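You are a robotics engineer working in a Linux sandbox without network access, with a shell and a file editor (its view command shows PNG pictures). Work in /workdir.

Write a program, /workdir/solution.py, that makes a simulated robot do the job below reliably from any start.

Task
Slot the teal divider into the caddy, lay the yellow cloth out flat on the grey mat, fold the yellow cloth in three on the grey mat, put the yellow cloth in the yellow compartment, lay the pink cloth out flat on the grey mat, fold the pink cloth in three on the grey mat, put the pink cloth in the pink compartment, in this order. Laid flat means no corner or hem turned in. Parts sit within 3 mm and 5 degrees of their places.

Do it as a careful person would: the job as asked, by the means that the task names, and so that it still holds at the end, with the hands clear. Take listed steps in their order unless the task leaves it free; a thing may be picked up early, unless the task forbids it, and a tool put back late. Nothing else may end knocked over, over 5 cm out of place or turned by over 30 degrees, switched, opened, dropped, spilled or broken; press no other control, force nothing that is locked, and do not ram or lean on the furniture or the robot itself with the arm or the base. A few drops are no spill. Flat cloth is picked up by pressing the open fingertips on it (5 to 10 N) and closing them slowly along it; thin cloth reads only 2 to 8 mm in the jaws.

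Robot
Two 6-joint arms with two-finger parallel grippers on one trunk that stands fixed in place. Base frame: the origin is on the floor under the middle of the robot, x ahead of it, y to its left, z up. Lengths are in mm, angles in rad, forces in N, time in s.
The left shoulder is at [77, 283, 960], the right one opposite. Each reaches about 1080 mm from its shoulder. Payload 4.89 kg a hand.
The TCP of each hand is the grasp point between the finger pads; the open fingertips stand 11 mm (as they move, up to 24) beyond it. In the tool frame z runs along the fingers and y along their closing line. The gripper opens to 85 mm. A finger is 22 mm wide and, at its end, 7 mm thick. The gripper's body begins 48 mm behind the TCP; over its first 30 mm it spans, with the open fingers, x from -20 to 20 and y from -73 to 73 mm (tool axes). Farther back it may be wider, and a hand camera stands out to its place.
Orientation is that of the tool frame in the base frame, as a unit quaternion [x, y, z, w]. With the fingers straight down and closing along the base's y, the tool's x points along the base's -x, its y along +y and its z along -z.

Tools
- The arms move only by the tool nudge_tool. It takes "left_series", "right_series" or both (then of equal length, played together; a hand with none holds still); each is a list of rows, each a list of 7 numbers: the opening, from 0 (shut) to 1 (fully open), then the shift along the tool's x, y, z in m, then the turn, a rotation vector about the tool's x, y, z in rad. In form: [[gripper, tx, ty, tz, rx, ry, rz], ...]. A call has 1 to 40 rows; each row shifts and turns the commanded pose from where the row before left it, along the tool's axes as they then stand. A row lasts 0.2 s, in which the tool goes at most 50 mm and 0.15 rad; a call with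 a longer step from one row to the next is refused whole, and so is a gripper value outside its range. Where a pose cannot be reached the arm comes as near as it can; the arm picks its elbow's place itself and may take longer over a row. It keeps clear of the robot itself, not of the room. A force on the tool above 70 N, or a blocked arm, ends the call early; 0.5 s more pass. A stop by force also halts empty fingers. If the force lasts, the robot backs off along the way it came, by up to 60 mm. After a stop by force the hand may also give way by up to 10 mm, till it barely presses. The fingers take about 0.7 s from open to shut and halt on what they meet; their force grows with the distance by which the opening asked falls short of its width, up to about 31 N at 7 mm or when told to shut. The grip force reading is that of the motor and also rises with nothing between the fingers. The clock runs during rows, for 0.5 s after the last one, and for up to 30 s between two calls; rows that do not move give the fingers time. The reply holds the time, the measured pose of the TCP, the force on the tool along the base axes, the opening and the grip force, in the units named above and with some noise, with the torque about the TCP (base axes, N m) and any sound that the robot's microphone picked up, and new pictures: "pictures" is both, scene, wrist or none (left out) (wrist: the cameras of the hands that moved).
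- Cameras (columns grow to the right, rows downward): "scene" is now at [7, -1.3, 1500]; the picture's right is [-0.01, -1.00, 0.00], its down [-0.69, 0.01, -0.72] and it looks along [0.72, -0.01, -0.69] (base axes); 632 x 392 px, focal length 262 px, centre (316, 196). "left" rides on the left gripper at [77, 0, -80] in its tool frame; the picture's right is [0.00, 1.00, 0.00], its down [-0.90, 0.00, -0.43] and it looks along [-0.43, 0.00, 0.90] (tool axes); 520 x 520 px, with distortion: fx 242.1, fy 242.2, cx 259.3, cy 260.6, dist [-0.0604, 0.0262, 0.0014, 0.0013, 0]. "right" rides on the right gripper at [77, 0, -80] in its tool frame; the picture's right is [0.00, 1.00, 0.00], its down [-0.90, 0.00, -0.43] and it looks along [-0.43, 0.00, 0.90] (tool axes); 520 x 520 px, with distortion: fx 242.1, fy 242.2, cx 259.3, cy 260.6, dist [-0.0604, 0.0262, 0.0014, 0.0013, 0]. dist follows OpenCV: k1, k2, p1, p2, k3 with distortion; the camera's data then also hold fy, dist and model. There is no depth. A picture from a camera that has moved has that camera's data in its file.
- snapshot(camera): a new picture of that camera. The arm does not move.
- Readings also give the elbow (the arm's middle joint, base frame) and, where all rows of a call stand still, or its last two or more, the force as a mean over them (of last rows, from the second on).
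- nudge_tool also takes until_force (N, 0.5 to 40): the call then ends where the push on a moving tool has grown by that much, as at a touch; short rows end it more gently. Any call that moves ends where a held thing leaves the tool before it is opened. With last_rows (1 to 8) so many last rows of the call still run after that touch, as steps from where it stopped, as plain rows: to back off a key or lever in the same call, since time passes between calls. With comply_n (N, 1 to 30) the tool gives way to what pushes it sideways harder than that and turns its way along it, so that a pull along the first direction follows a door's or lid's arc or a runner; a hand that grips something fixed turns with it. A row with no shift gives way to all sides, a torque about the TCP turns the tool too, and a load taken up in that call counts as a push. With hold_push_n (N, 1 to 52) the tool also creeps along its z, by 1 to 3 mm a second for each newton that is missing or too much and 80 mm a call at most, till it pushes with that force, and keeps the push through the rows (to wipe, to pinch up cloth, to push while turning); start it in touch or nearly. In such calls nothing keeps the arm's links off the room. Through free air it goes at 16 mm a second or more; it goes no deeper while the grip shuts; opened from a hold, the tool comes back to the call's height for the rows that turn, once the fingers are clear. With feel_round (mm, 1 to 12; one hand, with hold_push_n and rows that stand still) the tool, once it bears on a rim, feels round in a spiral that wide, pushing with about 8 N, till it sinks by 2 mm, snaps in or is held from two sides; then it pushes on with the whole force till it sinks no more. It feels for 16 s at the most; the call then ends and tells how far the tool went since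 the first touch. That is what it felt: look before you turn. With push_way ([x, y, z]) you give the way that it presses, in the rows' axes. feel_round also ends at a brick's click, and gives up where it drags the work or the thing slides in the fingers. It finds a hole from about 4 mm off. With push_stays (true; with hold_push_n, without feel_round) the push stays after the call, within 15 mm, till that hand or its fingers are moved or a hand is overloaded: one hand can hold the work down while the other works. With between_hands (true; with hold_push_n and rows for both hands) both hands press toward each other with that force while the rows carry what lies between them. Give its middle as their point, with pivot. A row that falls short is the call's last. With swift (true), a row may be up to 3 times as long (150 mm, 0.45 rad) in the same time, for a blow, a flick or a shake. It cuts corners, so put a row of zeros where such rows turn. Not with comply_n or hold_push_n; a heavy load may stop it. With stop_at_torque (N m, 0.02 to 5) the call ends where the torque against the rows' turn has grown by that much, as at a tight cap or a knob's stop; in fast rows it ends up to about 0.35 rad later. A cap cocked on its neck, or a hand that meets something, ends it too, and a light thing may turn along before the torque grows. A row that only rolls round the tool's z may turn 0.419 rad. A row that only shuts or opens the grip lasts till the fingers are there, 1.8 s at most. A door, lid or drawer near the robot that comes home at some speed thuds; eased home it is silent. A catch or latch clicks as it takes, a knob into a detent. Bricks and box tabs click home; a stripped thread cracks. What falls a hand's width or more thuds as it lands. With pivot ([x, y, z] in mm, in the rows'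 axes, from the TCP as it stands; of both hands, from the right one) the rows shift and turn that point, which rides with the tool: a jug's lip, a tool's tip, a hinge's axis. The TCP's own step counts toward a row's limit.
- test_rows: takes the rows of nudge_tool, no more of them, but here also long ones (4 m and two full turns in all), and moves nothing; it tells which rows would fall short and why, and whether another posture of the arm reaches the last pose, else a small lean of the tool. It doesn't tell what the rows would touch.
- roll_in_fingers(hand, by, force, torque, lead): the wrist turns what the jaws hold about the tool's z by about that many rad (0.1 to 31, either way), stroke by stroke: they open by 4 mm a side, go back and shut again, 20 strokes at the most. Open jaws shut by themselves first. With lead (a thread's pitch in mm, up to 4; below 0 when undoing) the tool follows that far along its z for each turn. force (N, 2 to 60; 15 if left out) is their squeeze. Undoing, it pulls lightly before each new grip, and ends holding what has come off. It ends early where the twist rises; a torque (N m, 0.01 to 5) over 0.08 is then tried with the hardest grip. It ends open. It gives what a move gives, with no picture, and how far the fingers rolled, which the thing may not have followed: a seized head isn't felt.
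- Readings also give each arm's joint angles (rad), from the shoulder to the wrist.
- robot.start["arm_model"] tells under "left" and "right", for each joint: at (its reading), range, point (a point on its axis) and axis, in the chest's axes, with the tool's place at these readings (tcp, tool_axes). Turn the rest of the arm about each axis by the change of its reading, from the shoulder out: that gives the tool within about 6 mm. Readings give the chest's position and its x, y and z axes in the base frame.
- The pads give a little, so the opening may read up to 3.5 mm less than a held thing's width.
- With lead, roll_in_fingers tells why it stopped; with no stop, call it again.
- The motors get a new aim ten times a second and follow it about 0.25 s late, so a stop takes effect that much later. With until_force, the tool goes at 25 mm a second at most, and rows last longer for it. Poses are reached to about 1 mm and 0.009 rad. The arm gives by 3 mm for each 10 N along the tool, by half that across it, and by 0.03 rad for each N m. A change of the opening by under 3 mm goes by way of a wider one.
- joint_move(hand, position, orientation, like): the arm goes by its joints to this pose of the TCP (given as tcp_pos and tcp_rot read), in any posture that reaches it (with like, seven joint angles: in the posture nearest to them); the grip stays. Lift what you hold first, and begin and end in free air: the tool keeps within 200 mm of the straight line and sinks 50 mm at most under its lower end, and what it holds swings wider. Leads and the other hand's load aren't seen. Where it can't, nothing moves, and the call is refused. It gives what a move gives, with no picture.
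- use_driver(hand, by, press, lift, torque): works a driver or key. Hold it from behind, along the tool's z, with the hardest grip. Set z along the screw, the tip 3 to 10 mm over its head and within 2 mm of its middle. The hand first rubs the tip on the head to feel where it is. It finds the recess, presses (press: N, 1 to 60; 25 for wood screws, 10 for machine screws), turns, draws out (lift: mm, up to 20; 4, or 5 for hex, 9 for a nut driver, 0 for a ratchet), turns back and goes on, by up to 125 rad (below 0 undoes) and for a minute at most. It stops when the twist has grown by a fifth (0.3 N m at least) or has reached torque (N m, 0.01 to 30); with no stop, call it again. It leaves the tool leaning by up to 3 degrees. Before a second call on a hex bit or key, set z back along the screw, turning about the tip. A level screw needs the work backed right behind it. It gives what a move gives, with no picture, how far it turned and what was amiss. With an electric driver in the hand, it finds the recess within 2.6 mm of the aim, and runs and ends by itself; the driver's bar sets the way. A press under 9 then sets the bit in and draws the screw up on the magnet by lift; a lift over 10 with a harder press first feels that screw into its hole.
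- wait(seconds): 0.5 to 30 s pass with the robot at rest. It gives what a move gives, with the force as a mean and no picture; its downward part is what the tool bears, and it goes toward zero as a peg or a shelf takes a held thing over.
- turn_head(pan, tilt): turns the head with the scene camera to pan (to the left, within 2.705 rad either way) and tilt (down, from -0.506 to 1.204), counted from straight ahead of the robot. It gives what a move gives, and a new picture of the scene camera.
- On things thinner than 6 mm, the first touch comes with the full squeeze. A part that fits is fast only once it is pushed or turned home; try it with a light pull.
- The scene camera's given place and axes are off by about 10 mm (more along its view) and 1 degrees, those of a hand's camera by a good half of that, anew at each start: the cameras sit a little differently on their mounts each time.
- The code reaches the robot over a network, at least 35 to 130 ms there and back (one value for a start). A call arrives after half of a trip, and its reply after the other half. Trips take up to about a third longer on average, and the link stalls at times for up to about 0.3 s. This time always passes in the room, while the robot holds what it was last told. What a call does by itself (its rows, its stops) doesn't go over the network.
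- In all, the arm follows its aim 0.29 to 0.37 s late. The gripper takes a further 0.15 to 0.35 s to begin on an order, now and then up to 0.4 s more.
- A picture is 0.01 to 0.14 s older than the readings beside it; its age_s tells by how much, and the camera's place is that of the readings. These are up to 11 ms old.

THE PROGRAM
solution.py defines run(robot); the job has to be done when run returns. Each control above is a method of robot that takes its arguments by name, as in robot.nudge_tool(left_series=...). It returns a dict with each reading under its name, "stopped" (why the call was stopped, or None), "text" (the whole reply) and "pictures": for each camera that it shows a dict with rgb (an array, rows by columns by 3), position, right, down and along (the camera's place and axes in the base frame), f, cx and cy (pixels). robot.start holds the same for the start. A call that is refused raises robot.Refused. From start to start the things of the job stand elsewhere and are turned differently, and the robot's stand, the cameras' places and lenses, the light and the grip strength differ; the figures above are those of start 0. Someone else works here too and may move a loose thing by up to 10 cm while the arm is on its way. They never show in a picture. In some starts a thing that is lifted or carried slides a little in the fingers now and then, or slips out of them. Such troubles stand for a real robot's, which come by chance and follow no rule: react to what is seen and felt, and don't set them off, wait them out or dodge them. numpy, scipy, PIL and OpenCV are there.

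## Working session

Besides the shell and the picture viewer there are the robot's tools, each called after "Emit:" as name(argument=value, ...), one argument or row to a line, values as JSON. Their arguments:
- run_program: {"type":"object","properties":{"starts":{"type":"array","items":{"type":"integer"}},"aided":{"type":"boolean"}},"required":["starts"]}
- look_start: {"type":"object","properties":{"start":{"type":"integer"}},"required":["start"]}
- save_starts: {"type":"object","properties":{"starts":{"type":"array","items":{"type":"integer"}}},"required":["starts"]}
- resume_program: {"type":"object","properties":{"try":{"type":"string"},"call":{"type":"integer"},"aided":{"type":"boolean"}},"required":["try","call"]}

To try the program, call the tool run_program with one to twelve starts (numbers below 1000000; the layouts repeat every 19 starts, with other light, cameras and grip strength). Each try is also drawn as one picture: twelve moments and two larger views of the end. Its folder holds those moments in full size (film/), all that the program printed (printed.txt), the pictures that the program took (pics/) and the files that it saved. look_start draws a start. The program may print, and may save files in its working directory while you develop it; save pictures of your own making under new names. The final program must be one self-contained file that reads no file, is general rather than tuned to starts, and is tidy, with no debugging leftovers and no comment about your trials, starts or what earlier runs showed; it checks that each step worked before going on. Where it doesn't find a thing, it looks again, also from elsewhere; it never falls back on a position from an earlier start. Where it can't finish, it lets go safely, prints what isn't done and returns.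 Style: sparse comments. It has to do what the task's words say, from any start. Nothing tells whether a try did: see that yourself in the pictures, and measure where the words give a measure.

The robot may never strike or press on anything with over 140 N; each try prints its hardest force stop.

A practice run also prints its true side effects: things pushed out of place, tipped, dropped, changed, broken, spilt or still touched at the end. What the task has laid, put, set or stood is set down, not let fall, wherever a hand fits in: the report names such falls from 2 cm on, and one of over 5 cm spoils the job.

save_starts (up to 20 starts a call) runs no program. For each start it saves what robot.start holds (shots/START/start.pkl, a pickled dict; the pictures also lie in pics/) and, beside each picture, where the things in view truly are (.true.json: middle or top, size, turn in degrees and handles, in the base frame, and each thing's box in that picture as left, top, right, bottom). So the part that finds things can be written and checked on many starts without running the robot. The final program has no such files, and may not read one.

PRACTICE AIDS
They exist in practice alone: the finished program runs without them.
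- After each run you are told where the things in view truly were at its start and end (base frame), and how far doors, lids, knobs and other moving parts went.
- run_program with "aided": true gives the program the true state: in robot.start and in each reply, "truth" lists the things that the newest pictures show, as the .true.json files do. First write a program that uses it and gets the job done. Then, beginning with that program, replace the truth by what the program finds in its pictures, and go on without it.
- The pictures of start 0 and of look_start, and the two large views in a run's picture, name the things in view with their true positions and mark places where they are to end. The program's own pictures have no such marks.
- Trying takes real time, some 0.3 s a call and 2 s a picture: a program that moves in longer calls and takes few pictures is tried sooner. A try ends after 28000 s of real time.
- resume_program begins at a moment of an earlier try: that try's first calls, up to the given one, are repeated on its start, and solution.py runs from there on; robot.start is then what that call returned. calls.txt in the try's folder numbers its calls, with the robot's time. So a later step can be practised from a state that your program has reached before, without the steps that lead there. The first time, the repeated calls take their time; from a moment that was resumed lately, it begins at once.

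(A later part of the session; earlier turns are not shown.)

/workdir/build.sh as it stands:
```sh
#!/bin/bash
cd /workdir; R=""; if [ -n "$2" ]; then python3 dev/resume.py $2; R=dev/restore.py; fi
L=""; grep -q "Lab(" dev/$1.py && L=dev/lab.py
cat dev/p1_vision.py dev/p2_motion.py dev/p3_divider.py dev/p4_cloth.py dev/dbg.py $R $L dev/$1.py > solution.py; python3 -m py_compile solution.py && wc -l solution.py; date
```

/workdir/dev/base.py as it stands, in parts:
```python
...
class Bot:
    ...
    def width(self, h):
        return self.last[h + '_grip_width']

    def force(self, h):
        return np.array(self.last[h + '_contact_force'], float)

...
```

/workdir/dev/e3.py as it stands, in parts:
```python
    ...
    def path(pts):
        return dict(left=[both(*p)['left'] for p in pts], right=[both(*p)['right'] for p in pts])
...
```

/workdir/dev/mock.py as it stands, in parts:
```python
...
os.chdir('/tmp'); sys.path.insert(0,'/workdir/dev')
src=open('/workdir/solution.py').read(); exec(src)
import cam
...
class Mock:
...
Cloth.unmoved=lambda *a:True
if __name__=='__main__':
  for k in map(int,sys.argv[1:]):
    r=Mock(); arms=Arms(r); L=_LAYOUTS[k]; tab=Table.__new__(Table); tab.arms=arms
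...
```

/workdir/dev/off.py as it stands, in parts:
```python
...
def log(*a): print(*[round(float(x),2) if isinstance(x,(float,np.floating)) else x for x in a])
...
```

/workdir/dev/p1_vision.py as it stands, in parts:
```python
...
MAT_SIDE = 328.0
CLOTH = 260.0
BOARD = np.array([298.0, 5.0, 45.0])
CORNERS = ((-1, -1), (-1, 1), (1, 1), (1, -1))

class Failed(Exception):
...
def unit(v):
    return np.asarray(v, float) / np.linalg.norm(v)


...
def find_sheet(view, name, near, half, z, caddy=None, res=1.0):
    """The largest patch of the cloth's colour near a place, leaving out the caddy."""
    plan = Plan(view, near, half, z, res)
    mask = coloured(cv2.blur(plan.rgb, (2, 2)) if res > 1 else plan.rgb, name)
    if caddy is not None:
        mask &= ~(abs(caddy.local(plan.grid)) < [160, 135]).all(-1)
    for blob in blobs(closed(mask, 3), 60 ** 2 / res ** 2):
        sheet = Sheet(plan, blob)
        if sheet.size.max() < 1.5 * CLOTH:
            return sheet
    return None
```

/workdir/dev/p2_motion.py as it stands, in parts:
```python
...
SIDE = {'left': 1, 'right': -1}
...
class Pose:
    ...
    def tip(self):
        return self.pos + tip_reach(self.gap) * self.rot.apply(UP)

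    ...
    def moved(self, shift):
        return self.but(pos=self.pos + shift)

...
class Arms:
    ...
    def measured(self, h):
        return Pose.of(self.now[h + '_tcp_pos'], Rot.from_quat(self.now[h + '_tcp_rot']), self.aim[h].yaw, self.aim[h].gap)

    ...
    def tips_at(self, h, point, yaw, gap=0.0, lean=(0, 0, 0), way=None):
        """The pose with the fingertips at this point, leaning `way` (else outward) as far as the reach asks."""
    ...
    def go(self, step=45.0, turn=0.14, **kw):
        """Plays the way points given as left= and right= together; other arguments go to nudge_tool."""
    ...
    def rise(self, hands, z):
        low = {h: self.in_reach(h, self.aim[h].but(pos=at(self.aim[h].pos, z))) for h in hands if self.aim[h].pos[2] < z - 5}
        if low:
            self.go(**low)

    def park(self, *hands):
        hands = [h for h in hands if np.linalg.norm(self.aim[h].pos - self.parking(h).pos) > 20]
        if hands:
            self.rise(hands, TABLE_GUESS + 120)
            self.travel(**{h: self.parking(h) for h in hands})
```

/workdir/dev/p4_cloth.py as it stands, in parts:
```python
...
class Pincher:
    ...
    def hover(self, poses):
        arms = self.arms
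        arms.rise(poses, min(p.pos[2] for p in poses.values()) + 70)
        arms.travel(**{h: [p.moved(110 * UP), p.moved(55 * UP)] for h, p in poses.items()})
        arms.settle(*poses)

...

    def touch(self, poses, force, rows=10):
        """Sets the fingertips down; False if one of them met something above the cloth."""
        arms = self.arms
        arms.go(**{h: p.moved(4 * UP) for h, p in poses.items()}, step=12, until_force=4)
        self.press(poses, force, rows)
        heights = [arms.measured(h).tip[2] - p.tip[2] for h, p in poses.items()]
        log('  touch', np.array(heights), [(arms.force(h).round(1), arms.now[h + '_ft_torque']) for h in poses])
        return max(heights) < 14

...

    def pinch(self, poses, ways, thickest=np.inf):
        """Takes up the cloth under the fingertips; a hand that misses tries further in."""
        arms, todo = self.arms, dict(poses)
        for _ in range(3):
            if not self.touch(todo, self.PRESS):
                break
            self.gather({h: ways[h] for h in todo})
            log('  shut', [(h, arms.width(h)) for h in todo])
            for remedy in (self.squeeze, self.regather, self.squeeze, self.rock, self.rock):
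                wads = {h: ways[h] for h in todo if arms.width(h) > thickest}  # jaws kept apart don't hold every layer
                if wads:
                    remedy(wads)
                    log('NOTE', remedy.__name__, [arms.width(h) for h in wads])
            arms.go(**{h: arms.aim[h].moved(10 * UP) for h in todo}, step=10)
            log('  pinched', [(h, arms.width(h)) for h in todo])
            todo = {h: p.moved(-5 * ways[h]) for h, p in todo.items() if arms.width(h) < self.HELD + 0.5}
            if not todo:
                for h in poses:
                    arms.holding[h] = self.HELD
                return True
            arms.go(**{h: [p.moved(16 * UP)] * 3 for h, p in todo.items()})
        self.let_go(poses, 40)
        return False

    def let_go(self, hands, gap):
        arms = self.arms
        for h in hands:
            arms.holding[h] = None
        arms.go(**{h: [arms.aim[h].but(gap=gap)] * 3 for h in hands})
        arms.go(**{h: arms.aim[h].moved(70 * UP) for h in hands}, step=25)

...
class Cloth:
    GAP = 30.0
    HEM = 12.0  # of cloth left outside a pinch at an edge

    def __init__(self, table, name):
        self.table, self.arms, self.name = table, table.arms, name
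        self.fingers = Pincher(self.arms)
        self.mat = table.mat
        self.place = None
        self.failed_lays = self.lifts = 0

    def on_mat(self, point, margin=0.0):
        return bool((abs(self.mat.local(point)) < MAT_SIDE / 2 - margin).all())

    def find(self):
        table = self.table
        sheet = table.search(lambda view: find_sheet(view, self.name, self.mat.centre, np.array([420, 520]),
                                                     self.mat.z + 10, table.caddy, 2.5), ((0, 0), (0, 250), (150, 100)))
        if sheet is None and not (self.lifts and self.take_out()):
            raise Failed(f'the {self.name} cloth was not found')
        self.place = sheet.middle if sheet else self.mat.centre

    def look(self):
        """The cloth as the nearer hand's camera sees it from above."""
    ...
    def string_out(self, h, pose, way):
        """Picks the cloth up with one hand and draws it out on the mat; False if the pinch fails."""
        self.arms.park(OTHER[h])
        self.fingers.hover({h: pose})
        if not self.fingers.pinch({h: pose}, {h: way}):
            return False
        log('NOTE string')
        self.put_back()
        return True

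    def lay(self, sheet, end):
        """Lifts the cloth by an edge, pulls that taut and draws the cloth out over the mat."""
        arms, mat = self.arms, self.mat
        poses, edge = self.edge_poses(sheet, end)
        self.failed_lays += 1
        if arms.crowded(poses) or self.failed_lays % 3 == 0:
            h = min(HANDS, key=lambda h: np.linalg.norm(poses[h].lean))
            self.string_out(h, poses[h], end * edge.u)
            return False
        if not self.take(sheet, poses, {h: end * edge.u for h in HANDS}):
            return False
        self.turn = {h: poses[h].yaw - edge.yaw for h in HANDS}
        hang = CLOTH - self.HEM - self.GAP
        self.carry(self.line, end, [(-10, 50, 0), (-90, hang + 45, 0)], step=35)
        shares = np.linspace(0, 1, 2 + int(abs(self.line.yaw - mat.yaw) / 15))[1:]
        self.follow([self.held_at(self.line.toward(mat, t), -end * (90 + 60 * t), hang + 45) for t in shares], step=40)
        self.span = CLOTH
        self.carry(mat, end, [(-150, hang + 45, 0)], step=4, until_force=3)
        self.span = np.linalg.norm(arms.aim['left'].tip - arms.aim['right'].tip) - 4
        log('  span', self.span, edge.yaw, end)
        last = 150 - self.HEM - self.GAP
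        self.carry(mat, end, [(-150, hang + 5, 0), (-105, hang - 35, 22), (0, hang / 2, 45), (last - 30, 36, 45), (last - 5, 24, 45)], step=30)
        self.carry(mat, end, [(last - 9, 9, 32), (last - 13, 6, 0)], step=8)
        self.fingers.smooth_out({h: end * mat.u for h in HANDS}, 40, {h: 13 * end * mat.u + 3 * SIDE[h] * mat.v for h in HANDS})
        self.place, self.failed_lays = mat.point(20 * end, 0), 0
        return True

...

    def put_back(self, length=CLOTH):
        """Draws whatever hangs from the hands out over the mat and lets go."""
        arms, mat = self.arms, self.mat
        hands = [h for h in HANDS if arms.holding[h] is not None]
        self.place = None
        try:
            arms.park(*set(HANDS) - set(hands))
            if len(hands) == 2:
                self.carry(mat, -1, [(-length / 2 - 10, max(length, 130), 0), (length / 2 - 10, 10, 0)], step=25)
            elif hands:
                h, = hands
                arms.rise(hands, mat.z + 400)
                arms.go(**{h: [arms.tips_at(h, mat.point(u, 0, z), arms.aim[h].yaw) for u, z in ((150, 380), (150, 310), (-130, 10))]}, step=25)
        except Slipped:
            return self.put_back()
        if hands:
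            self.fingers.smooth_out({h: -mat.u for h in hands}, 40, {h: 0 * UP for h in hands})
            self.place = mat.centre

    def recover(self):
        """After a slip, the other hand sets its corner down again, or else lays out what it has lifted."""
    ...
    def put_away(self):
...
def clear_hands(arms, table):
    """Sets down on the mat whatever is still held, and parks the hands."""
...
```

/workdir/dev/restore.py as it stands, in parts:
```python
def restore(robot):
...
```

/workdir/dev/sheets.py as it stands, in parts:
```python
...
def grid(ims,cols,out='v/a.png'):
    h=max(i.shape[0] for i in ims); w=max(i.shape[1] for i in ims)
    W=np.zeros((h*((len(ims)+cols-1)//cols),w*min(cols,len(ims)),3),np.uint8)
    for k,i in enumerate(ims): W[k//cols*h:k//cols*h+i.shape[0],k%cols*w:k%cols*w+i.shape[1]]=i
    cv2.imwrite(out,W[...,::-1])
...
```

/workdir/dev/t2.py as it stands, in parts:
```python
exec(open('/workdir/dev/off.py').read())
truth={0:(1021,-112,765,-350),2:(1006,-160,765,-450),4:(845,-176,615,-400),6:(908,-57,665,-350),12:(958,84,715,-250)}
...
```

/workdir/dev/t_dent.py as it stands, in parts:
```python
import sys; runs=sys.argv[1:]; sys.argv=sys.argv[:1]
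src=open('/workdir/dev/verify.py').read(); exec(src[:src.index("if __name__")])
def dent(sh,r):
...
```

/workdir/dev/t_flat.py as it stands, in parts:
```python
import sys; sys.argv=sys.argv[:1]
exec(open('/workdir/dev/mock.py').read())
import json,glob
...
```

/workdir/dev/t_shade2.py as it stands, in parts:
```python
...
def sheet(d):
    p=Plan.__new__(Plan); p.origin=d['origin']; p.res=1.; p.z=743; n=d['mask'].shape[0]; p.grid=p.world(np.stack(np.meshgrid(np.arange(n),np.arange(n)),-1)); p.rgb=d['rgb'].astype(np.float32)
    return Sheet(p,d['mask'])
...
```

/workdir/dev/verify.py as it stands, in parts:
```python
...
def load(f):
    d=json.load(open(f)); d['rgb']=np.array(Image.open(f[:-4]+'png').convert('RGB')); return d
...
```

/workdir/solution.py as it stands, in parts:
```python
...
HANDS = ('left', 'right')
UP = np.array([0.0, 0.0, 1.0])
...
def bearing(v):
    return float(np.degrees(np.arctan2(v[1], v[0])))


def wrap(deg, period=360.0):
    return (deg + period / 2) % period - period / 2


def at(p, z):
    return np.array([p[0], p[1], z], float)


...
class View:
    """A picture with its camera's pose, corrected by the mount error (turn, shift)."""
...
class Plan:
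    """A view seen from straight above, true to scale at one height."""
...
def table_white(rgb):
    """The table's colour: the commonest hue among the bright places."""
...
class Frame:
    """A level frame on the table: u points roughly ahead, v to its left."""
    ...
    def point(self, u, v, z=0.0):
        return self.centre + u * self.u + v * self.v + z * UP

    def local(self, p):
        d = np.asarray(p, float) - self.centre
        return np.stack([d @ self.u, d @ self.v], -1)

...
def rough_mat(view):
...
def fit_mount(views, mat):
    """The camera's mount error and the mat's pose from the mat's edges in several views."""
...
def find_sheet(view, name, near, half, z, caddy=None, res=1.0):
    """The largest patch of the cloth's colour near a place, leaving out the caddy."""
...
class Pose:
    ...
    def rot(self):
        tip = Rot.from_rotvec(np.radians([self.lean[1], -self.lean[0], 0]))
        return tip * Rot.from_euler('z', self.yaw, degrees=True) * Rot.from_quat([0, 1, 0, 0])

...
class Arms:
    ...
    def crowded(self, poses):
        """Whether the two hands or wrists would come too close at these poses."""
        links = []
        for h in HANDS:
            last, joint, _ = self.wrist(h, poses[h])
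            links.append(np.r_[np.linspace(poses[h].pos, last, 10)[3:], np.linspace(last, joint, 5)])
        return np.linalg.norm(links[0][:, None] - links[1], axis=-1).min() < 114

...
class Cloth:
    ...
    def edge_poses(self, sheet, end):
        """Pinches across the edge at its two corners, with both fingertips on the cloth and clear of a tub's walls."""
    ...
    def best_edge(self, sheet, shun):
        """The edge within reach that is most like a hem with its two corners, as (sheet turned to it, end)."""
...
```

```bash
cd /workdir && cat dev/off.py | head -30 && ./build.sh e0 043_start881079 && cat dev/restore.py && cp solution.py /tmp/devbuild.py && cat > dev/t_stuck.py <<'E'
import sys,glob,json
from PIL import Image
src=open('/workdir/dev/mock.py').read().replace("/workdir/solution.py","/tmp/devbuild.py"); exec(src[:src.index("if __name__=='__main__':\n  for k")])
r=Mock(); arms,tab=restore(r); c=Cloth(tab,'pink'); m=tab.mat; tiles=[]
for n in (241,258,274,288,297,394,414,480):
    f=f'/workdir/runs/043_start881079/pics/{n:03d}_right.json'; d=json.load(open(f)); d['rgb']=np.array(Image.open(f[:-4]+'png').convert('RGB'))
    v=View(d,arms.mount['right'],arms.white['right']); sh=find_sheet(v,'pink',m.point(0,-60),260,m.z+1,tab.caddy)
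    t,e=c.best_edge(sh,0*UP); poses,edge=c.edge_poses(t,e)
    a,b=(poses[h].tip for h in HANDS); line=Frame(at((a+b)/2,m.z),wrap(bearing(a-b)-90))
    print(n,'end',e,'yaw',round(edge.yaw),'crowded',arms.crowded(poses),[(m.local(p.tip).round(),round(p.yaw),p.lean.round()) for p in poses.values()],'lifted',[m.local(p.tip-90*e*line.u).round() for p in poses.values()])
    im=np.ascontiguousarray(np.clip(sh.plan.rgb*215,0,255).astype(np.uint8))
    px=lambda p:tuple(((p[:2]-sh.plan.origin)).round().astype(int).tolist())
    for h,p in poses.items():
        y=p.rot.apply([0,15,0]); cv2.line(im,px(p.tip-y),px(p.tip+y),(0,0,255) if h=='left' else (0,255,0),3); cv2.line(im,px(p.tip),px(p.tip-90*e*line.u),(0,0,0),1)
    tiles.append(im.transpose(1,0,2)[::-1,::-1,::-1][40:480,40:500])
cv2.imwrite('/workdir/v/stuck.png',np.vstack([np.hstack(tiles[:4]),np.hstack(tiles[4:])]))
E
python3 dev/t_stuck.py; cp dev/final_043.py solution.py
```

```text
import sys,re,glob,json
sys.path.insert(0,'/workdir/dev')
import cam, numpy as np
np.set_printoptions(precision=2, suppress=True, linewidth=220)
exec(open('/workdir/dev/p1_vision.py').read())
exec(open('/workdir/dev/p2_motion.py').read())
def log(*a): print(*[round(float(x),2) if isinstance(x,(float,np.floating)) else x for x in a])
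def calib(run):
    out={}
    for l in open(run+'/log.txt'):
        if ' calib ' in l:
            n=[float(x) for x in re.findall(r'-?\d+\.?\d*',l)][1:]
            h='left' if 'left' in l else 'right'
            mat=Frame(n[6:9],n[9])
            if ' W ' in l: w=np.array(n[10:13])
            else:
                f=[f for f in sorted(glob.glob(run+f'/pics/*_{h}.png'))][1]
                w=table_white(Plan(View(cam.load(f)),mat.centre,220,mat.z,3.0).rgb)
            out[h]=(np.r_[np.radians(n[:3]),n[3:6]],w,mat)
    return out
def views(run,h,after=0,c=None):
    c=c or calib(run)
    for f in sorted(glob.glob(run+f'/pics/*_{h}.png')):
        if int(f.split('/')[-1][:3])>after: yield f,View(cam.load(f),c[h][0],c[h][1])
1734 solution.py
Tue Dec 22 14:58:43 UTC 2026


def restore(robot):
    arms = Arms(robot); _ARMS.append(arms)
    table = Table.__new__(Table); table.arms = arms; table.mats = {}
    arms.mount['left'] = np.array([-0.00209, -0.00908, -0.00175, 0.36, -1.89, -10.5]); arms.white['left'] = np.array([149.6, 154.2, 152.9]); table.mats['left'] = Frame([760.29, -124.61, 739.31], -0.41)
    log('calib', 'left', np.degrees(arms.mount['left'][:3]), arms.mount['left'][3:], table.mats['left'].centre, table.mats['left'].yaw, 'W', arms.white['left'])
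    arms.mount['right'] = np.array([0.00105, 0.00541, 0.00227, -0.03, -5.78, 8.99]); arms.white['right'] = np.array([159.9, 162.0, 159.2]); table.mats['right'] = Frame([759.54, -125.62, 740.35], -0.07)
    log('calib', 'right', np.degrees(arms.mount['right'][:3]), arms.mount['right'][3:], table.mats['right'].centre, table.mats['right'].yaw, 'W', arms.white['right'])
    table.mat = table.mats['right']; table.caddy = Frame(table.mat.point(5, -325, 3), 0); table.yellow_side = 1
    return arms, table
241 end 1 yaw -96 crowded False [(array([-18.,  53.]), -186, array([ 0.,  0., -0.])), (array([-201.,   73.]), -6, array([28., -3.,  0.]))] lifted [array([ -9., 143.]), array([-192.,  162.])]
258 end -1 yaw -63 crowded False [(array([-26., 151.]), -153, array([ 0.,  0., -0.])), (array([-175.,   74.]), 27, array([21., 11.,  0.]))] lifted [array([15., 71.]), array([-134.,   -6.])]
274 end -1 yaw 32 crowded False [(array([-137.,   88.]), -58, array([ 5., -8.,  0.])), (array([-29., -82.]), 122, array([0., 0., 0.]))] lifted [array([-61., 136.]), array([ 47., -34.])]
288 end -1 yaw 32 crowded False [(array([-134.,   50.]), -58, array([ 5., -8.,  0.])), (array([-63., -66.]), 122, array([0., 0., 0.]))] lifted [array([-58.,  97.]), array([ 14., -19.])]
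297 end -1 yaw 32 crowded False [(array([-134.,   50.]), -58, array([ 5., -8.,  0.])), (array([-63., -66.]), 122, array([0., 0., 0.]))] lifted [array([-58.,  97.]), array([ 14., -19.])]
394 end -1 yaw 31 crowded False [(array([-134.,   50.]), -59, array([ 5., -7.,  0.])), (array([-64., -65.]), 121, array([0., 0., 0.]))] lifted [array([-57.,  97.]), array([ 12., -18.])]
414 end 1 yaw 43 crowded False [(array([-129.,   28.]), -47, array([ 11., -11.,   0.])), (array([-13., -94.]), 133, array([0., 0., 0.]))] lifted [array([-194.,  -34.]), array([ -78., -156.])]
480 end -1 yaw 28 crowded False [(array([-106.,   54.]), -62, array([ 3., -6.,  0.])), (array([-25., -97.]), 118, array([0., 0., 0.]))] lifted [array([-27.,  97.]), array([ 54., -55.])]Traceback (most recent call last):
  File "/workdir/dev/resume.py", line 4, in <module>
    run='runs/'+sys.argv[1]; c=calib(run)
                               ~~~~~^^^^^
  File "<string>", line 10, in calib
FileNotFoundError: [Errno 2] No such file or directory: 'runs/043_start881079/log.txt'
```

View /workdir/v/stuck.png

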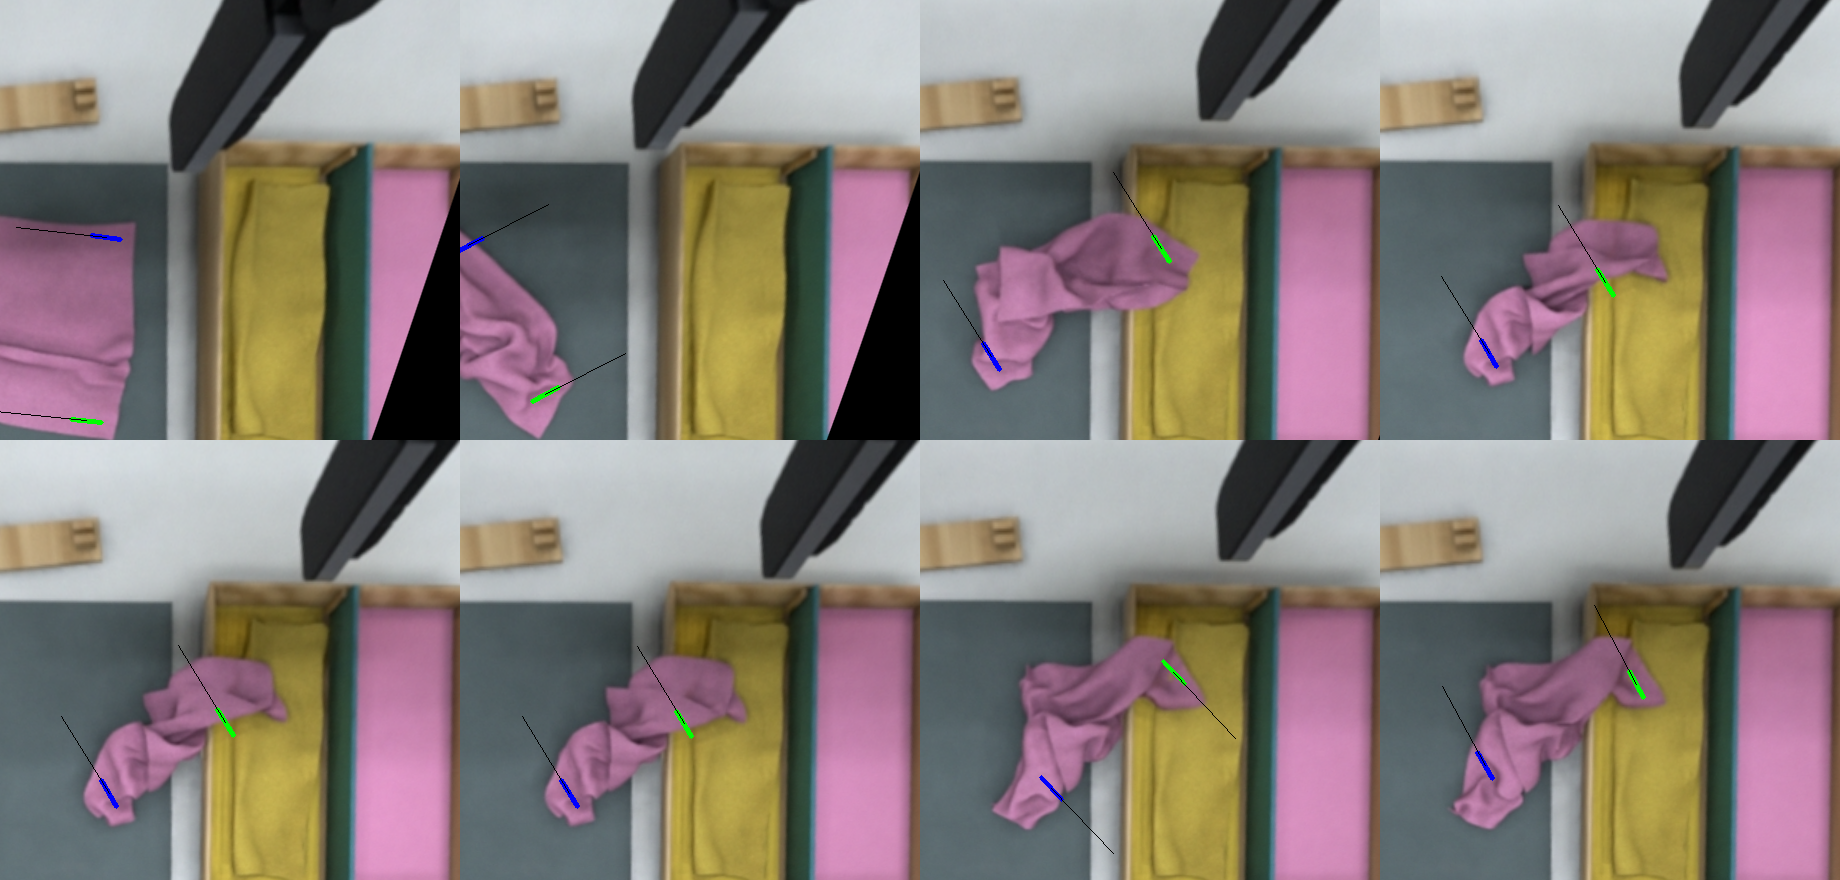

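```bash
cd /workdir && ls runs/043_start881079/pics | head -30 | tr '\n' ' ' && python3 - <<'E'
p='/workdir/dev/off.py'; s=open(p).read()
s=s.replace("""    out={}
    for l in open(run+'/log.txt'):""","""    out={}
    import os
    if not os.path.exists(run+'/log.txt'):
        for h in HANDS:
            fs=sorted(glob.glob(run+f'/pics/*_{h}.png'))[1:5]; mat=rough_mat(View(cam.load(fs[0])))
            w=table_white(Plan(View(cam.load(fs[0])),mat.centre,220,mat.z,3.0).rgb)
            m,mat=fit_mount([View(cam.load(f),white=w) for f in fs],mat); out[h]=(m,w,mat)
        return out
    for l in open(run+'/log.txt'):""")
open(p,'w').write(s)
E
./build.sh e0 043_start881079 && grep mats dev/restore.py | cut -c1-260 | grep Frame && cp solution.py /tmp/devbuild.py; python3 dev/t_stuck.py; cp dev/final_043.py solution.py
```

```text
000_left.json 000_left.png 000_right.json 000_right.png 000_scene.json 000_scene.png 002_scene.json 002_scene.png 003_scene.json 003_scene.png 005_left.json 005_left.png 008_left.json 008_left.png 010_left.json 010_left.png 013_left.json 013_left.png 017_right.json 017_right.png 019_right.json 019_right.png 022_right.json 022_right.png 024_right.json 024_right.png 025_scene.json 025_scene.png 026_scene.json 026_scene.png 1734 solution.py
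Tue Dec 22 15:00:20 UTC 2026
    arms.mount['left'] = np.array([-0.00549, 0.00574, -0.00222, 3.576, -1.25203, 7.64245]); arms.white['left'] = np.array([153.0, 154.4, 150.2]); table.mats['left'] = Frame([659.2, 24.51, 740.38], 0.104352663086833)
    arms.mount['right'] = np.array([-0.0003, -0.00257, 0.0039, 0.69707, -0.71647, 0.39531]); arms.white['right'] = np.array([166.2, 174.1, 174.0]); table.mats['right'] = Frame([659.92, 24.25, 741.28], -0.46294834370169663)
    table.mat = table.mats['right']; table.caddy = Frame(table.mat.point(5, -325, 3), 0); table.yellow_side = 1
241 end 1 yaw -4 crowded False [(array([ 91., 117.]), -94, array([-0., -0.,  0.])), (array([  75., -113.]), 86, array([0., 0., 0.]))] lifted [array([  1., 123.]), array([ -15., -107.])]
258 end -1 yaw -51 crowded False [(array([67., 45.]), -141, array([ 0.,  0., -0.])), (array([-82., -77.]), 39, array([15., 12.,  0.]))] lifted [array([124., -24.]), array([ -25., -147.])]
274 end -1 yaw 56 crowded False [(array([-12., -73.]), -34, array([ 17., -12.,   0.])), (array([  83., -137.]), 146, array([0., 0., 0.]))] lifted [array([38.,  2.]), array([134., -62.])]
288 end 1 yaw 50 crowded False [(array([ -41., -106.]), -40, array([ 15., -12.,   0.])), (array([  44., -175.]), 140, array([0., 0., 0.]))] lifted [array([ -98., -176.]), array([ -13., -245.])]
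297 end 1 yaw 52 crowded True [(array([ -15., -130.]), -38, array([ 16., -12.,   0.])), (array([  46., -177.]), 142, array([0., 0., 0.]))] lifted [array([ -69., -202.]), array([  -8., -248.])]
394 end 1 yaw 52 crowded True [(array([ -13., -131.]), -38, array([ 16., -12.,   0.])), (array([  47., -177.]), 142, array([0., 0., 0.]))] lifted [array([ -67., -203.]), array([  -7., -248.])]
414 end 1 yaw 52 crowded False [(array([ -36., -108.]), -38, array([ 16., -12.,   0.])), (array([  54., -176.]), 142, array([0., 0., 0.]))] lifted [array([ -90., -180.]), array([  -1., -248.])]
480 end 1 yaw 52 crowded False [(array([ -40., -106.]), -38, array([ 16., -12.,   0.])), (array([  53., -177.]), 142, array([0., 0., 0.]))] lifted [array([ -94., -178.]), array([  -1., -248.])]
```

View /workdir/v/stuck.png

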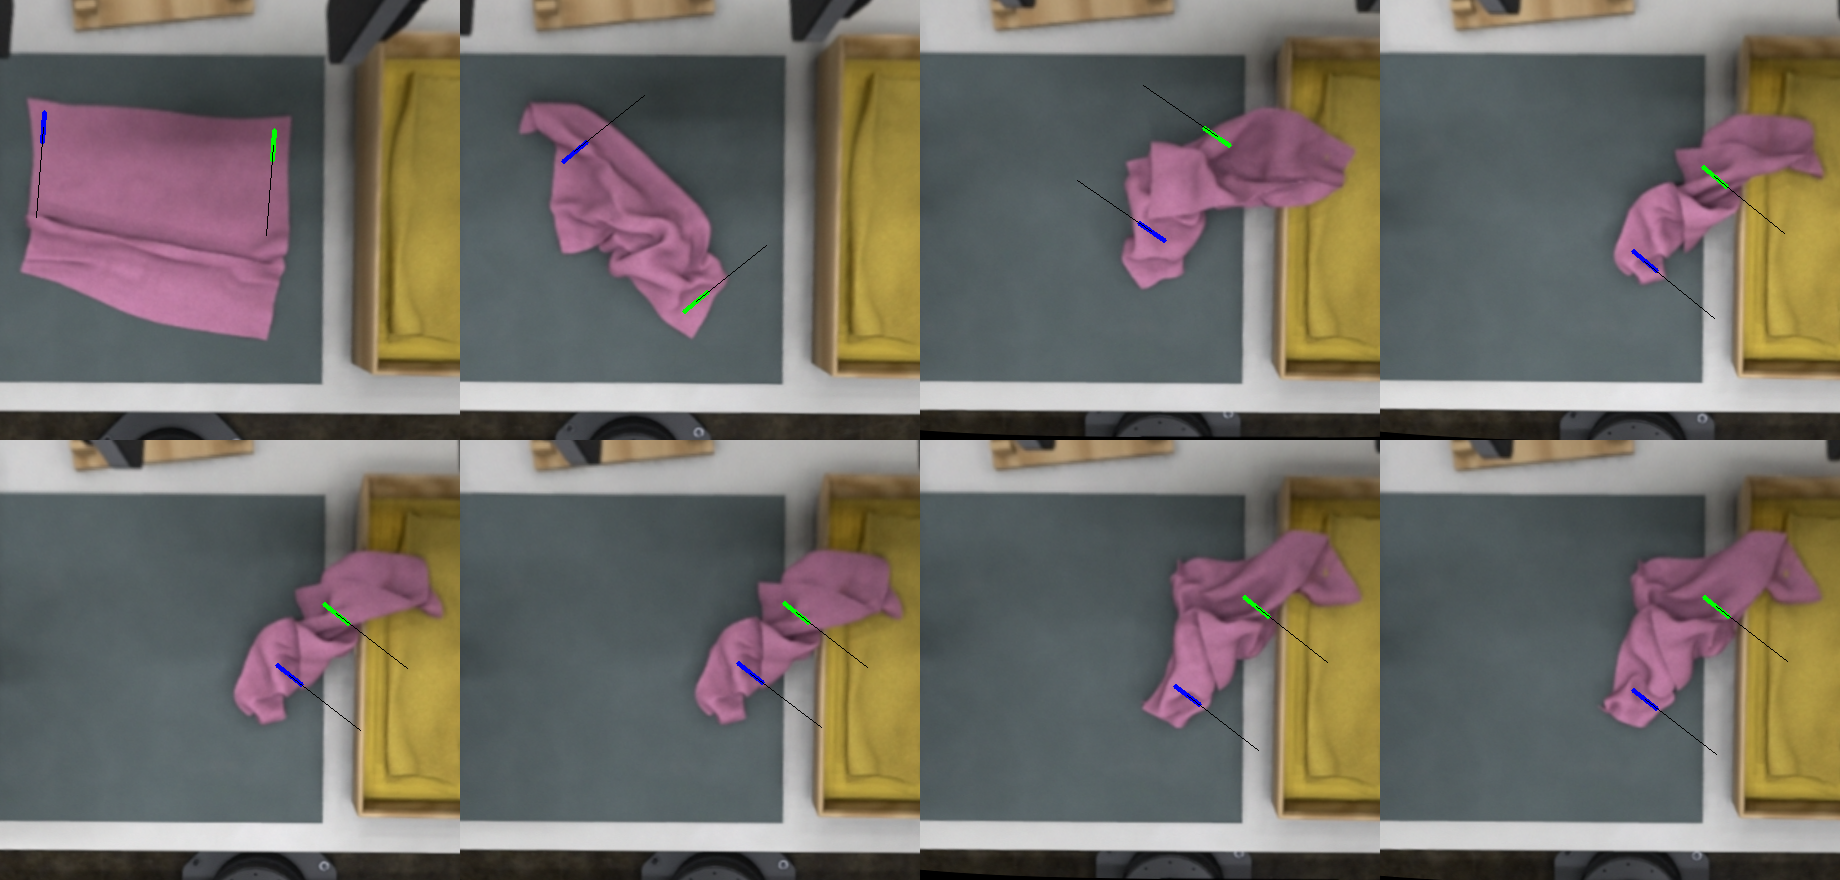

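```bash
cd /workdir && cat dev/t_pierce.py dev/t_dent.py | cut -c1-260; python3 - <<'E'
import sys
src=open('/workdir/dev/verify.py').read(); exec(src[:src.index("if __name__")])
m=np.array([660,25,742.]); W=[166.2,174.1,174.0]; T=[]
for n,c in ((226,(-50,-100)),(241,(-50,-100)),(258,(-60,-60)),(274,(20,-100)),(288,(20,-120)),(414,(20,-120))):
    v=View(load(f'/workdir/runs/043_start881079/pics/{n}_right.json'),white=W)
    p=Plan(v,m+[*c,0],100,743,0.4); T.append(np.ascontiguousarray(np.clip(p.rgb*235,0,255).astype(np.uint8).transpose(1,0,2)[::-1,::-1,::-1])); cv2.putText(T[-1],str(n),(5,20),0,0.7,(0,0,255),2)
cv2.imwrite('/workdir/v/z.png',np.vstack([np.hstack(T[:3]),np.hstack(T[3:])]))
E
```

```text
import cv2,numpy as np,glob
ims=[]
for r,s,n in (('034',114,9),('034',129,9),('034',131,9),('031',112,9),('034',117,7),('034',121,7),('034',126,30),('034',117,8)):
    im=cv2.imread(f'runs/{r}_start{s}/top{n:02d}_pink.png')[110:410,110:410]
    im=cv2.resize(im,None,fx=1.3,fy=1.3,interpolation=cv2.INTER_CUBIC); cv2.putText(im,f'{s} #{n}',(5,20),0,0.6,(0,0,0),2); ims.append(im)
cv2.imwrite('v/a.png',np.vstack([np.hstack(ims[:4]),np.hstack(ims[4:])]))
import sys; runs=sys.argv[1:]; sys.argv=sys.argv[:1]
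src=open('/workdir/dev/verify.py').read(); exec(src[:src.index("if __name__")])
def dent(sh,r):
    outside=ndimage.distance_transform_edt(~sh.mask)
    return outside[ndimage.distance_transform_edt(outside<=r)>r].max()
tiles=[]
for run in runs:
  for d in sorted(glob.glob(f'/workdir/runs/{run}_start*')):
    s,m,caddy,looks,last=stages(d)
    for name,L in looks.items():
        kinds=''.join('F' if sh.size[0]<125 and sh.size[1]>235 else 'o' if np.sqrt(sh.area)>248 else '.' for _,_,sh in L)
        out=[]
        for i,(n,v,sh) in enumerate(L):
            if kinds[i]=='o':
                out.append(f"{dent(sh,30):.1f}/{dent(sh,50):.1f}"+('*' if kinds[i+1:i+2]=='F' else ''))
                if (s,name)==(1012,'yellow') or (kinds[i+1:i+2]=='F' and dent(sh,50)>2.1): tiles.append(top(v,m,743,f'{run} {s} #{n} {dent(sh,30):.1f} {dent(sh,50):.1f}'))
        print(run,s,name,*out,flush=True)
while len(tiles)%5: tiles.append(tiles[0]*0)
cv2.imwrite('/workdir/v/a.png',np.vstack([np.hstack(tiles[i:i+5]) for i in range(0,len(tiles),5)]))
```

View /workdir/v/z.png

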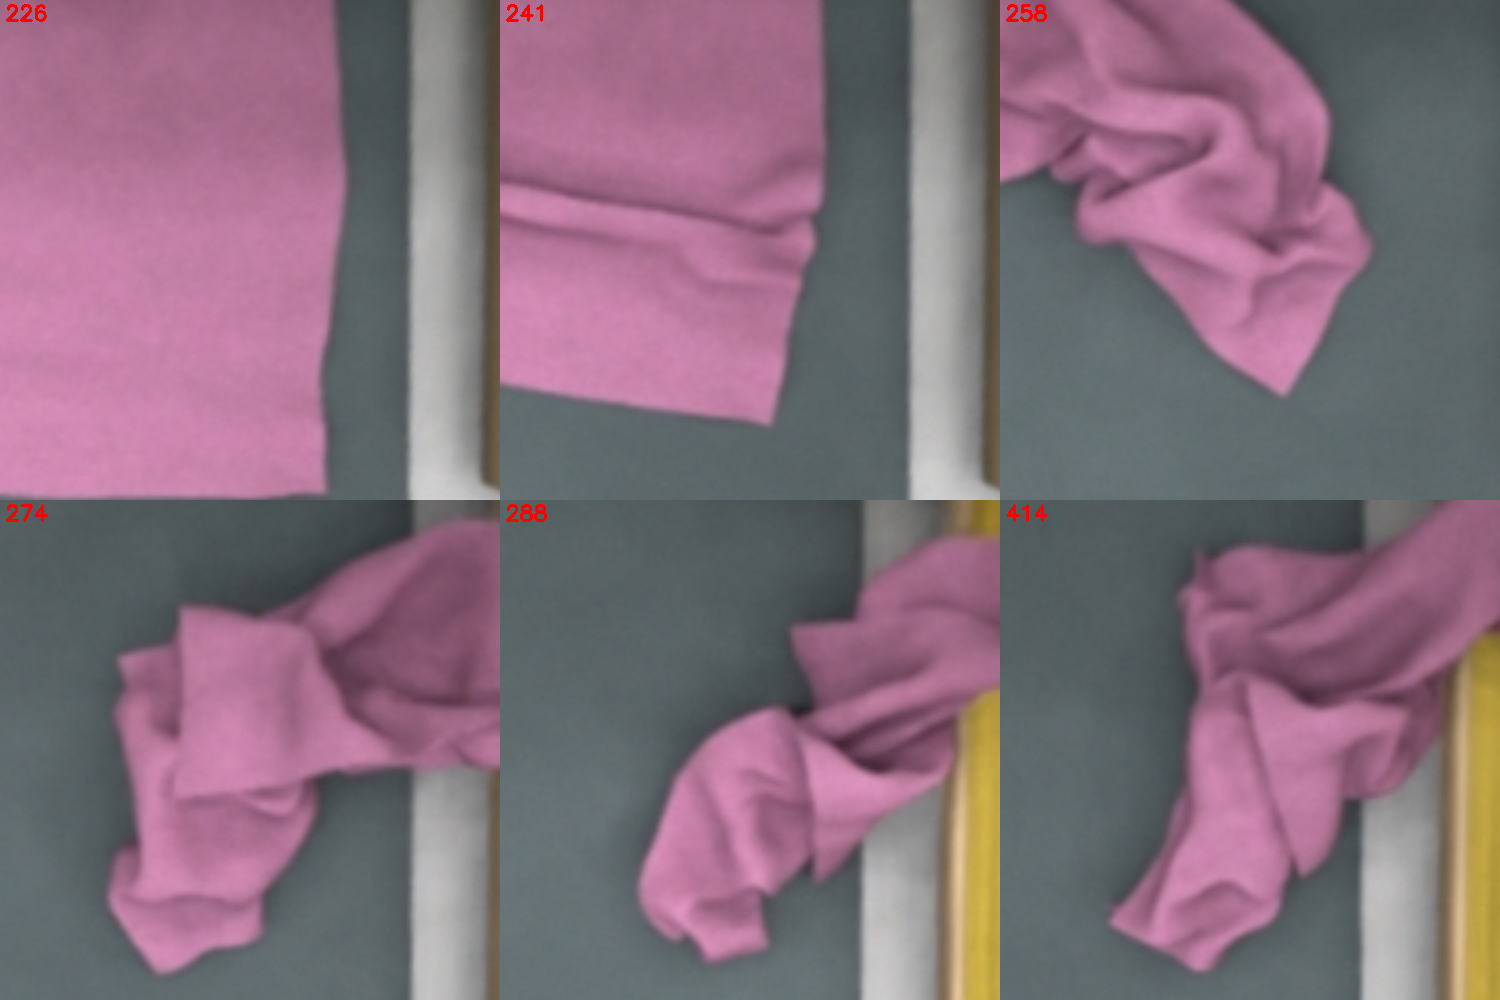

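```bash
cd /workdir && cat > dev/e28.py <<'E'


def run(robot):
    arms, table = restore(robot); mat = table.mat
    arms.holding['left'] = -1
    def rep(tag):
        log(tag, mat.local(arms.measured('left').tip).round(), round(arms.measured('left').tip[2] - mat.z), arms.force('left').round(1), arms.width('left'))
    arms.park('right')
    arms.go(left=[arms.aim['left']] * 3); rep('held')
    yaw = arms.aim['left'].yaw
    arms.go(left=[arms.aim['left'].moved(-40 * UP)] * 4, step=15); rep('slack')
    arms.look('scene')
    arms.go(left=[arms.tips_at('left', mat.point(-150, 0, 100), yaw)] * 4, step=20); rep('near')
    for u in range(-220, -441, -20):
        arms.go(left=[arms.tips_at('left', mat.point(u, 0, 60), yaw)] * 3, step=8); rep('drag')
        if u % 80 == 0:
            arms.look('scene')
    arms.go(left=[arms.tips_at('left', mat.point(-300, 0, 380), yaw)] * 3, step=15); rep('up')
    arms.look('scene')
E
./build.sh e28 043_start881079
```

```text
1753 solution.py
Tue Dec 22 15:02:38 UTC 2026
```

Emit:
resume_program(
  try="043_start881079",
  call=215,
)

```text
start 881079: the program ran to its end; ended at 438 s after 22 calls; force stops 0; side effects: none; picture: runs/045_start881079/film.png
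truly, at the start (base frame, mm): caddy divider middle [878.0, 23.0, 768.0], turned -84.0 degrees; yellow cloth middle [614.0, 315.0, 756.0]; grey mat top [660.0, 25.0, 742.0], turned -90.0 degrees; yellow compartment top [665.0, -235.0, 745.0], turned -90.0 degrees; pink cloth middle [789.0, 315.0, 757.0]; pink compartment top [665.0, -365.0, 745.0], turned -90.0 degrees; cloth caddy middle [665.0, -300.0, 760.0], turned -90.0 degrees; wash tub middle [703.0, 317.0, 757.0], turned -91.0 degrees; tin middle [615.0, 520.0, 749.0], turned -78.0 degrees; ring cutter middle [715.0, 520.0, 750.0], turned -90.0 degrees; divider rest middle [878.0, 23.0, 749.0], turned -84.0 degrees
truly, at the end (base frame, mm): caddy divider middle [668.0, -300.0, 767.0], turned -1.0 degrees; yellow cloth middle [672.0, -244.0, 749.0]; grey mat top [660.0, 25.0, 742.0], turned -90.0 degrees; yellow compartment top [670.0, -235.0, 745.0], turned -91.0 degrees; pink cloth middle [511.0, 24.0, 750.0]; pink compartment top [668.0, -365.0, 745.0], turned -91.0 degrees; cloth caddy middle [669.0, -300.0, 760.0], turned -91.0 degrees; folded teal t-shirt middle [596.0, -706.0, 770.0], turned -89.0 degrees; folded teal t-shirt middle [593.0, -715.0, 750.0], turned -91.0 degrees
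```

```bash
cd /workdir; cp dev/final_043.py solution.py; d=$(ls -dt runs/* | head -1); cut -c1-150 $d/log.txt; python3 - $d <<'E'
import sys,glob,cv2,numpy as np
fs=sorted(glob.glob(sys.argv[1]+'/pics/*_scene.png')); print(fs)
T=[cv2.resize(cv2.imread(f)[60:392,170:470],None,fx=1.25,fy=1.25) for f in fs]
cv2.imwrite('/workdir/v/a.png',np.hstack(T))
E
```

```text
 400.8 calib left [-0.31  0.33 -0.13] [ 3.58 -1.25  7.64] [659.2   24.51 740.38] 0.1 W [153.  154.4 150.2]
 400.8 calib right [-0.02 -0.15  0.22] [ 0.7  -0.72  0.4 ] [659.92  24.25 741.28] -0.46 W [166.2 174.1 174. ]
 405.1 held [  2. 120.] 210 [-0.7 -2.4 -2.2] 2.0
 406.9 slack [  2. 121.] 170 [ 0.1 -0.4 -0.3] 2.0
 410.5 near [-148.    0.] 99 [-0.   0.2 -0.2] 2.0
 413.7 drag [-219.    0.] 59 [ 0.1 -0.2 -0.3] 2.0
 415.4 drag [-238.   -0.] 59 [-0.   0.3 -0.1] 2.0
 417.1 drag [-257.    0.] 60 [ 0.2 -0.1 -0.3] 2.0
 418.7 drag [-279.   -1.] 60 [ 0.3  0.2 -0.1] 2.0
 420.4 drag [-297.   -1.] 58 [ 0.2  0.2 -0.1] 2.0
 422.0 drag [-318.    0.] 58 [0.4 0.  0.1] 2.0
 423.8 drag [-338.   -0.] 58 [ 2.1 -0.8  0.1] 2.0
 425.4 drag [-356.   -0.] 58 [ 6.7 -2.2 -1.4] 2.0
 427.1 drag [-373.   -2.] 59 [15.6 -5.1 -2.7] 2.0
 428.7 drag [-393.   -2.] 59 [16.2 -5.  -3.2] 2.0
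 430.4 drag [-414.   -1.] 60 [16.8 -4.8 -3.1] 2.4
 432.1 drag [-433.   -2.] 58 [16.9 -4.8 -3.1] 2.4
 437.5    stopped: stopped in row 25 (left hand): the held thing left the tool; the commanded pose is now the measured one
 437.5 up [-310.   -2.] 359 [-0.4 -0.6  0.7] 0.0
['runs/045_start881079/pics/258_scene.png', 'runs/045_start881079/pics/262_scene.png', 'runs/045_start881079/pics/267_scene.png', 'runs/045_start881079/pics/272_scene.png', 'runs/045_start881079/pics/276_scene.png']
```

View /workdir/v/a.png

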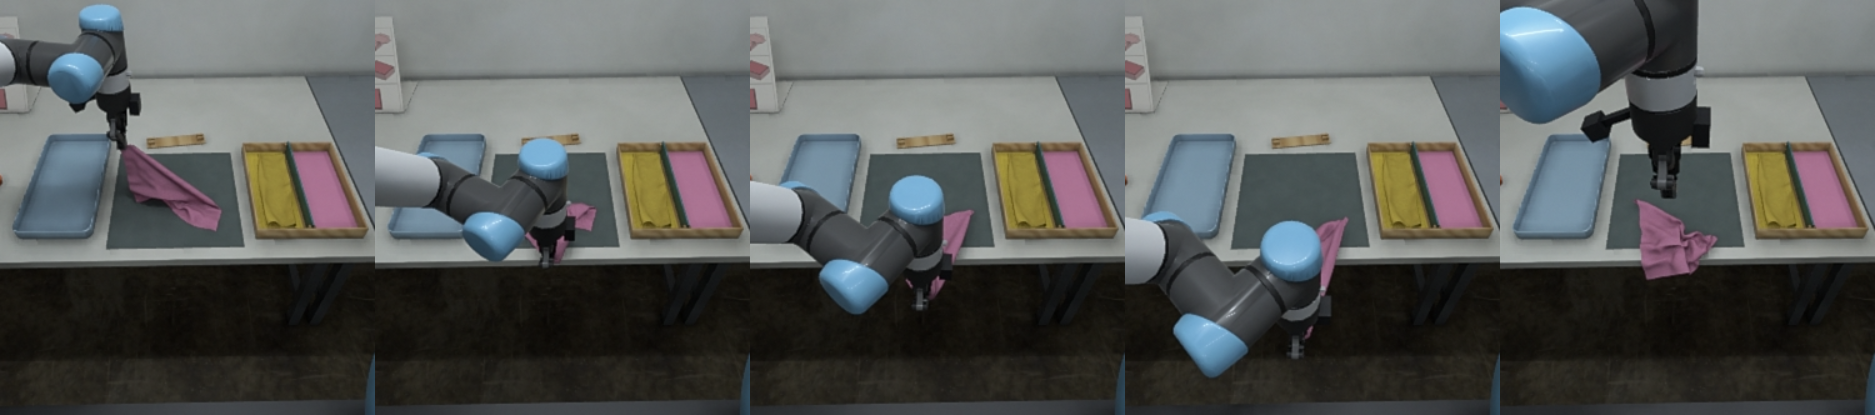

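```bash
cd /workdir && cp dev/p4_cloth.py dev/p4_043.py && python3 - <<'E'
p='dev/p4_cloth.py'; s=open(p).read()
def rep(a,b):
    global s
    assert s.count(a)==1,(s.count(a),a)
    s=s.replace(a,b)
rep('''    def touch(self, poses, force, rows=10):''','''    def touch(self, poses, force, rows=10, highest=14):''')
rep('''        return max(heights) < 14''','''        return max(heights) < highest''')
rep('''    def pinch(self, poses, ways, thickest=np.inf):''','''    def pinch(self, poses, ways, thickest=np.inf, highest=14):''')
rep('''            if not self.touch(todo, self.PRESS):''','''            if not self.touch(todo, self.PRESS, highest=highest):''')
rep('''        if not self.fingers.pinch({h: pose}, {h: way}):
            return False
        log('NOTE string')
        self.put_back()
        return True
''','''        if not self.fingers.pinch({h: pose}, {h: way}, highest=self.HEAP):
            return False
        log('NOTE string')
        self.put_back()
        return True

    def fetch(self, sheet):
        """Takes the cloth by its bulk, away from the caddy, and draws it out on the mat."""
        room = np.minimum(ndimage.distance_transform_edt(sheet.mask) * sheet.plan.res, self.off_caddy(sheet.plan.grid) / 2)
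        point = sheet.plan.grid.reshape(-1, 3)[room.argmax()]
        h, caddy = 'left' if self.mat.local(point)[1] > 0 else 'right', self.table.caddy
        log('NOTE fetch', self.mat.local(point))
        self.string_out(h, self.fingers.pose(h, at(point, self.mat.z + 4), caddy.yaw - 90 * SIDE[h], self.WIDE), caddy.u)
''')
rep('''    GAP = 30.0
    HEM = 12.0  # of cloth left outside a pinch at an edge
''','''    GAP, WIDE = 30.0, 46.0  # openings for a pinch at an edge and in the bulk
    HEM = 12.0  # of cloth left outside a pinch at an edge
    HEAP = 20.0  # greatest height of bunched cloth under the fingertips
''')
rep('''    def find(self):
        table = self.table
''','''    def off_caddy(self, points):
        return (abs(self.table.caddy.local(points)) - CADDY / 2).max(-1)

    def find(self):
        table = self.table
''')
rep('''        if arms.crowded(poses) or self.failed_lays % 3 == 0:
''','''        if min(self.off_caddy(p.tip) for p in poses.values()) < 25 or self.failed_lays % 4 == 0:
            self.fetch(sheet)
            return False
        if arms.crowded(poses) or self.failed_lays % 4 == 3:
''')
rep('''                arms.rise(hands, mat.z + 400)
''','''                self.lift_clear(h)
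''')
rep('''    def put_back(self, length=CLOTH):''','''    def pull_free(self, h, snag):
        """Takes the cloth anew next to where it is caught, and slides that spot off the mat's near edge."""
        arms, mat = self.arms, self.mat
        away = unit(mat.point(MAT_SIDE / 2 + 20, 0) - snag)
        length = np.clip(np.linalg.norm(arms.aim[h].tip - snag) - 20, 0, max(150 - mat.local(snag)[0], 40))
        arms.go(**{h: arms.tips_at(h, snag + length * away + 15 * UP, arms.aim[h].yaw)}, step=20)
        self.fingers.let_go([h], 40)
        pose = self.fingers.pose(h, snag + 35 * away + 2 * UP, mat.yaw - 90 * SIDE[h], self.WIDE)
        self.fingers.hover({h: pose})
        if not self.fingers.pinch({h: pose}, {h: mat.u}, highest=self.HEAP):
            raise Slipped
        arms.go(**{h: arms.tips_at(h, mat.point(-MAT_SIDE / 2 - 90, 0.7 * mat.local(snag)[1], 10), pose.yaw)}, step=8)
        log('  pulled', arms.force(h), arms.width(h))

    def lift_clear(self, h):
        """Lifts the cloth with one hand; if it resists, the pull points to where it is caught."""
        arms, mat = self.arms, self.mat
        for _ in range(4):
            u, v = mat.local(arms.aim[h].tip)
            arms.go(**{h: arms.tips_at(h, mat.point(max(u, -100), v, 380), arms.aim[h].yaw)}, step=20, until_force=5)
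            arms.go(**{h: [arms.aim[h]] * 3})
            tip, pull = arms.measured(h).tip, arms.force(h)
            log('NOTE lifted', mat.local(tip), tip[2] - mat.z, pull)
            snag = tip + pull * (mat.z - tip[2]) / min(pull[2], -1.5)
            if pull[2] > -1.5 or not self.on_mat(snag, -15):
                break
            log('NOTE snag', mat.local(snag))
            self.pull_free(h, snag)
        arms.rise([h], mat.z + 400)

    def put_back(self, length=CLOTH):''')
open(p,'w').write(s)
p='dev/p1_vision.py'; s=open(p).read()
rep('''CLOTH = 260.0
''','''CLOTH = 260.0
CADDY = np.array([320.0, 270.0])
''')
rep('''< [160, 135]).all(-1)''','''< CADDY / 2).all(-1)''')
open(p,'w').write(s)
E
cat > dev/e29.py <<'E'


def run(robot):
    arms, table = restore(robot)
    cloth = Cloth(table, 'pink')
    look = Cloth.look

    def capped(self):
        if arms.now['time_s'] > robot.start['time_s'] + 330:
            raise Failed('time')
        return look(self)
    Cloth.look = capped
    try:
        held = [h for h in HANDS if 0.8 < arms.width(h) < 10]
        for h in held:
            arms.holding[h] = 0.8
        if held:
            cloth.recover()
        cloth.put_away()
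    except (Failed, Slipped) as e:
        log('FAILED', e)
    clear_hands(arms, table)
E
./build.sh e29 043_start881079
```

```text
1802 solution.py
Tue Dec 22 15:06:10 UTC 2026
```

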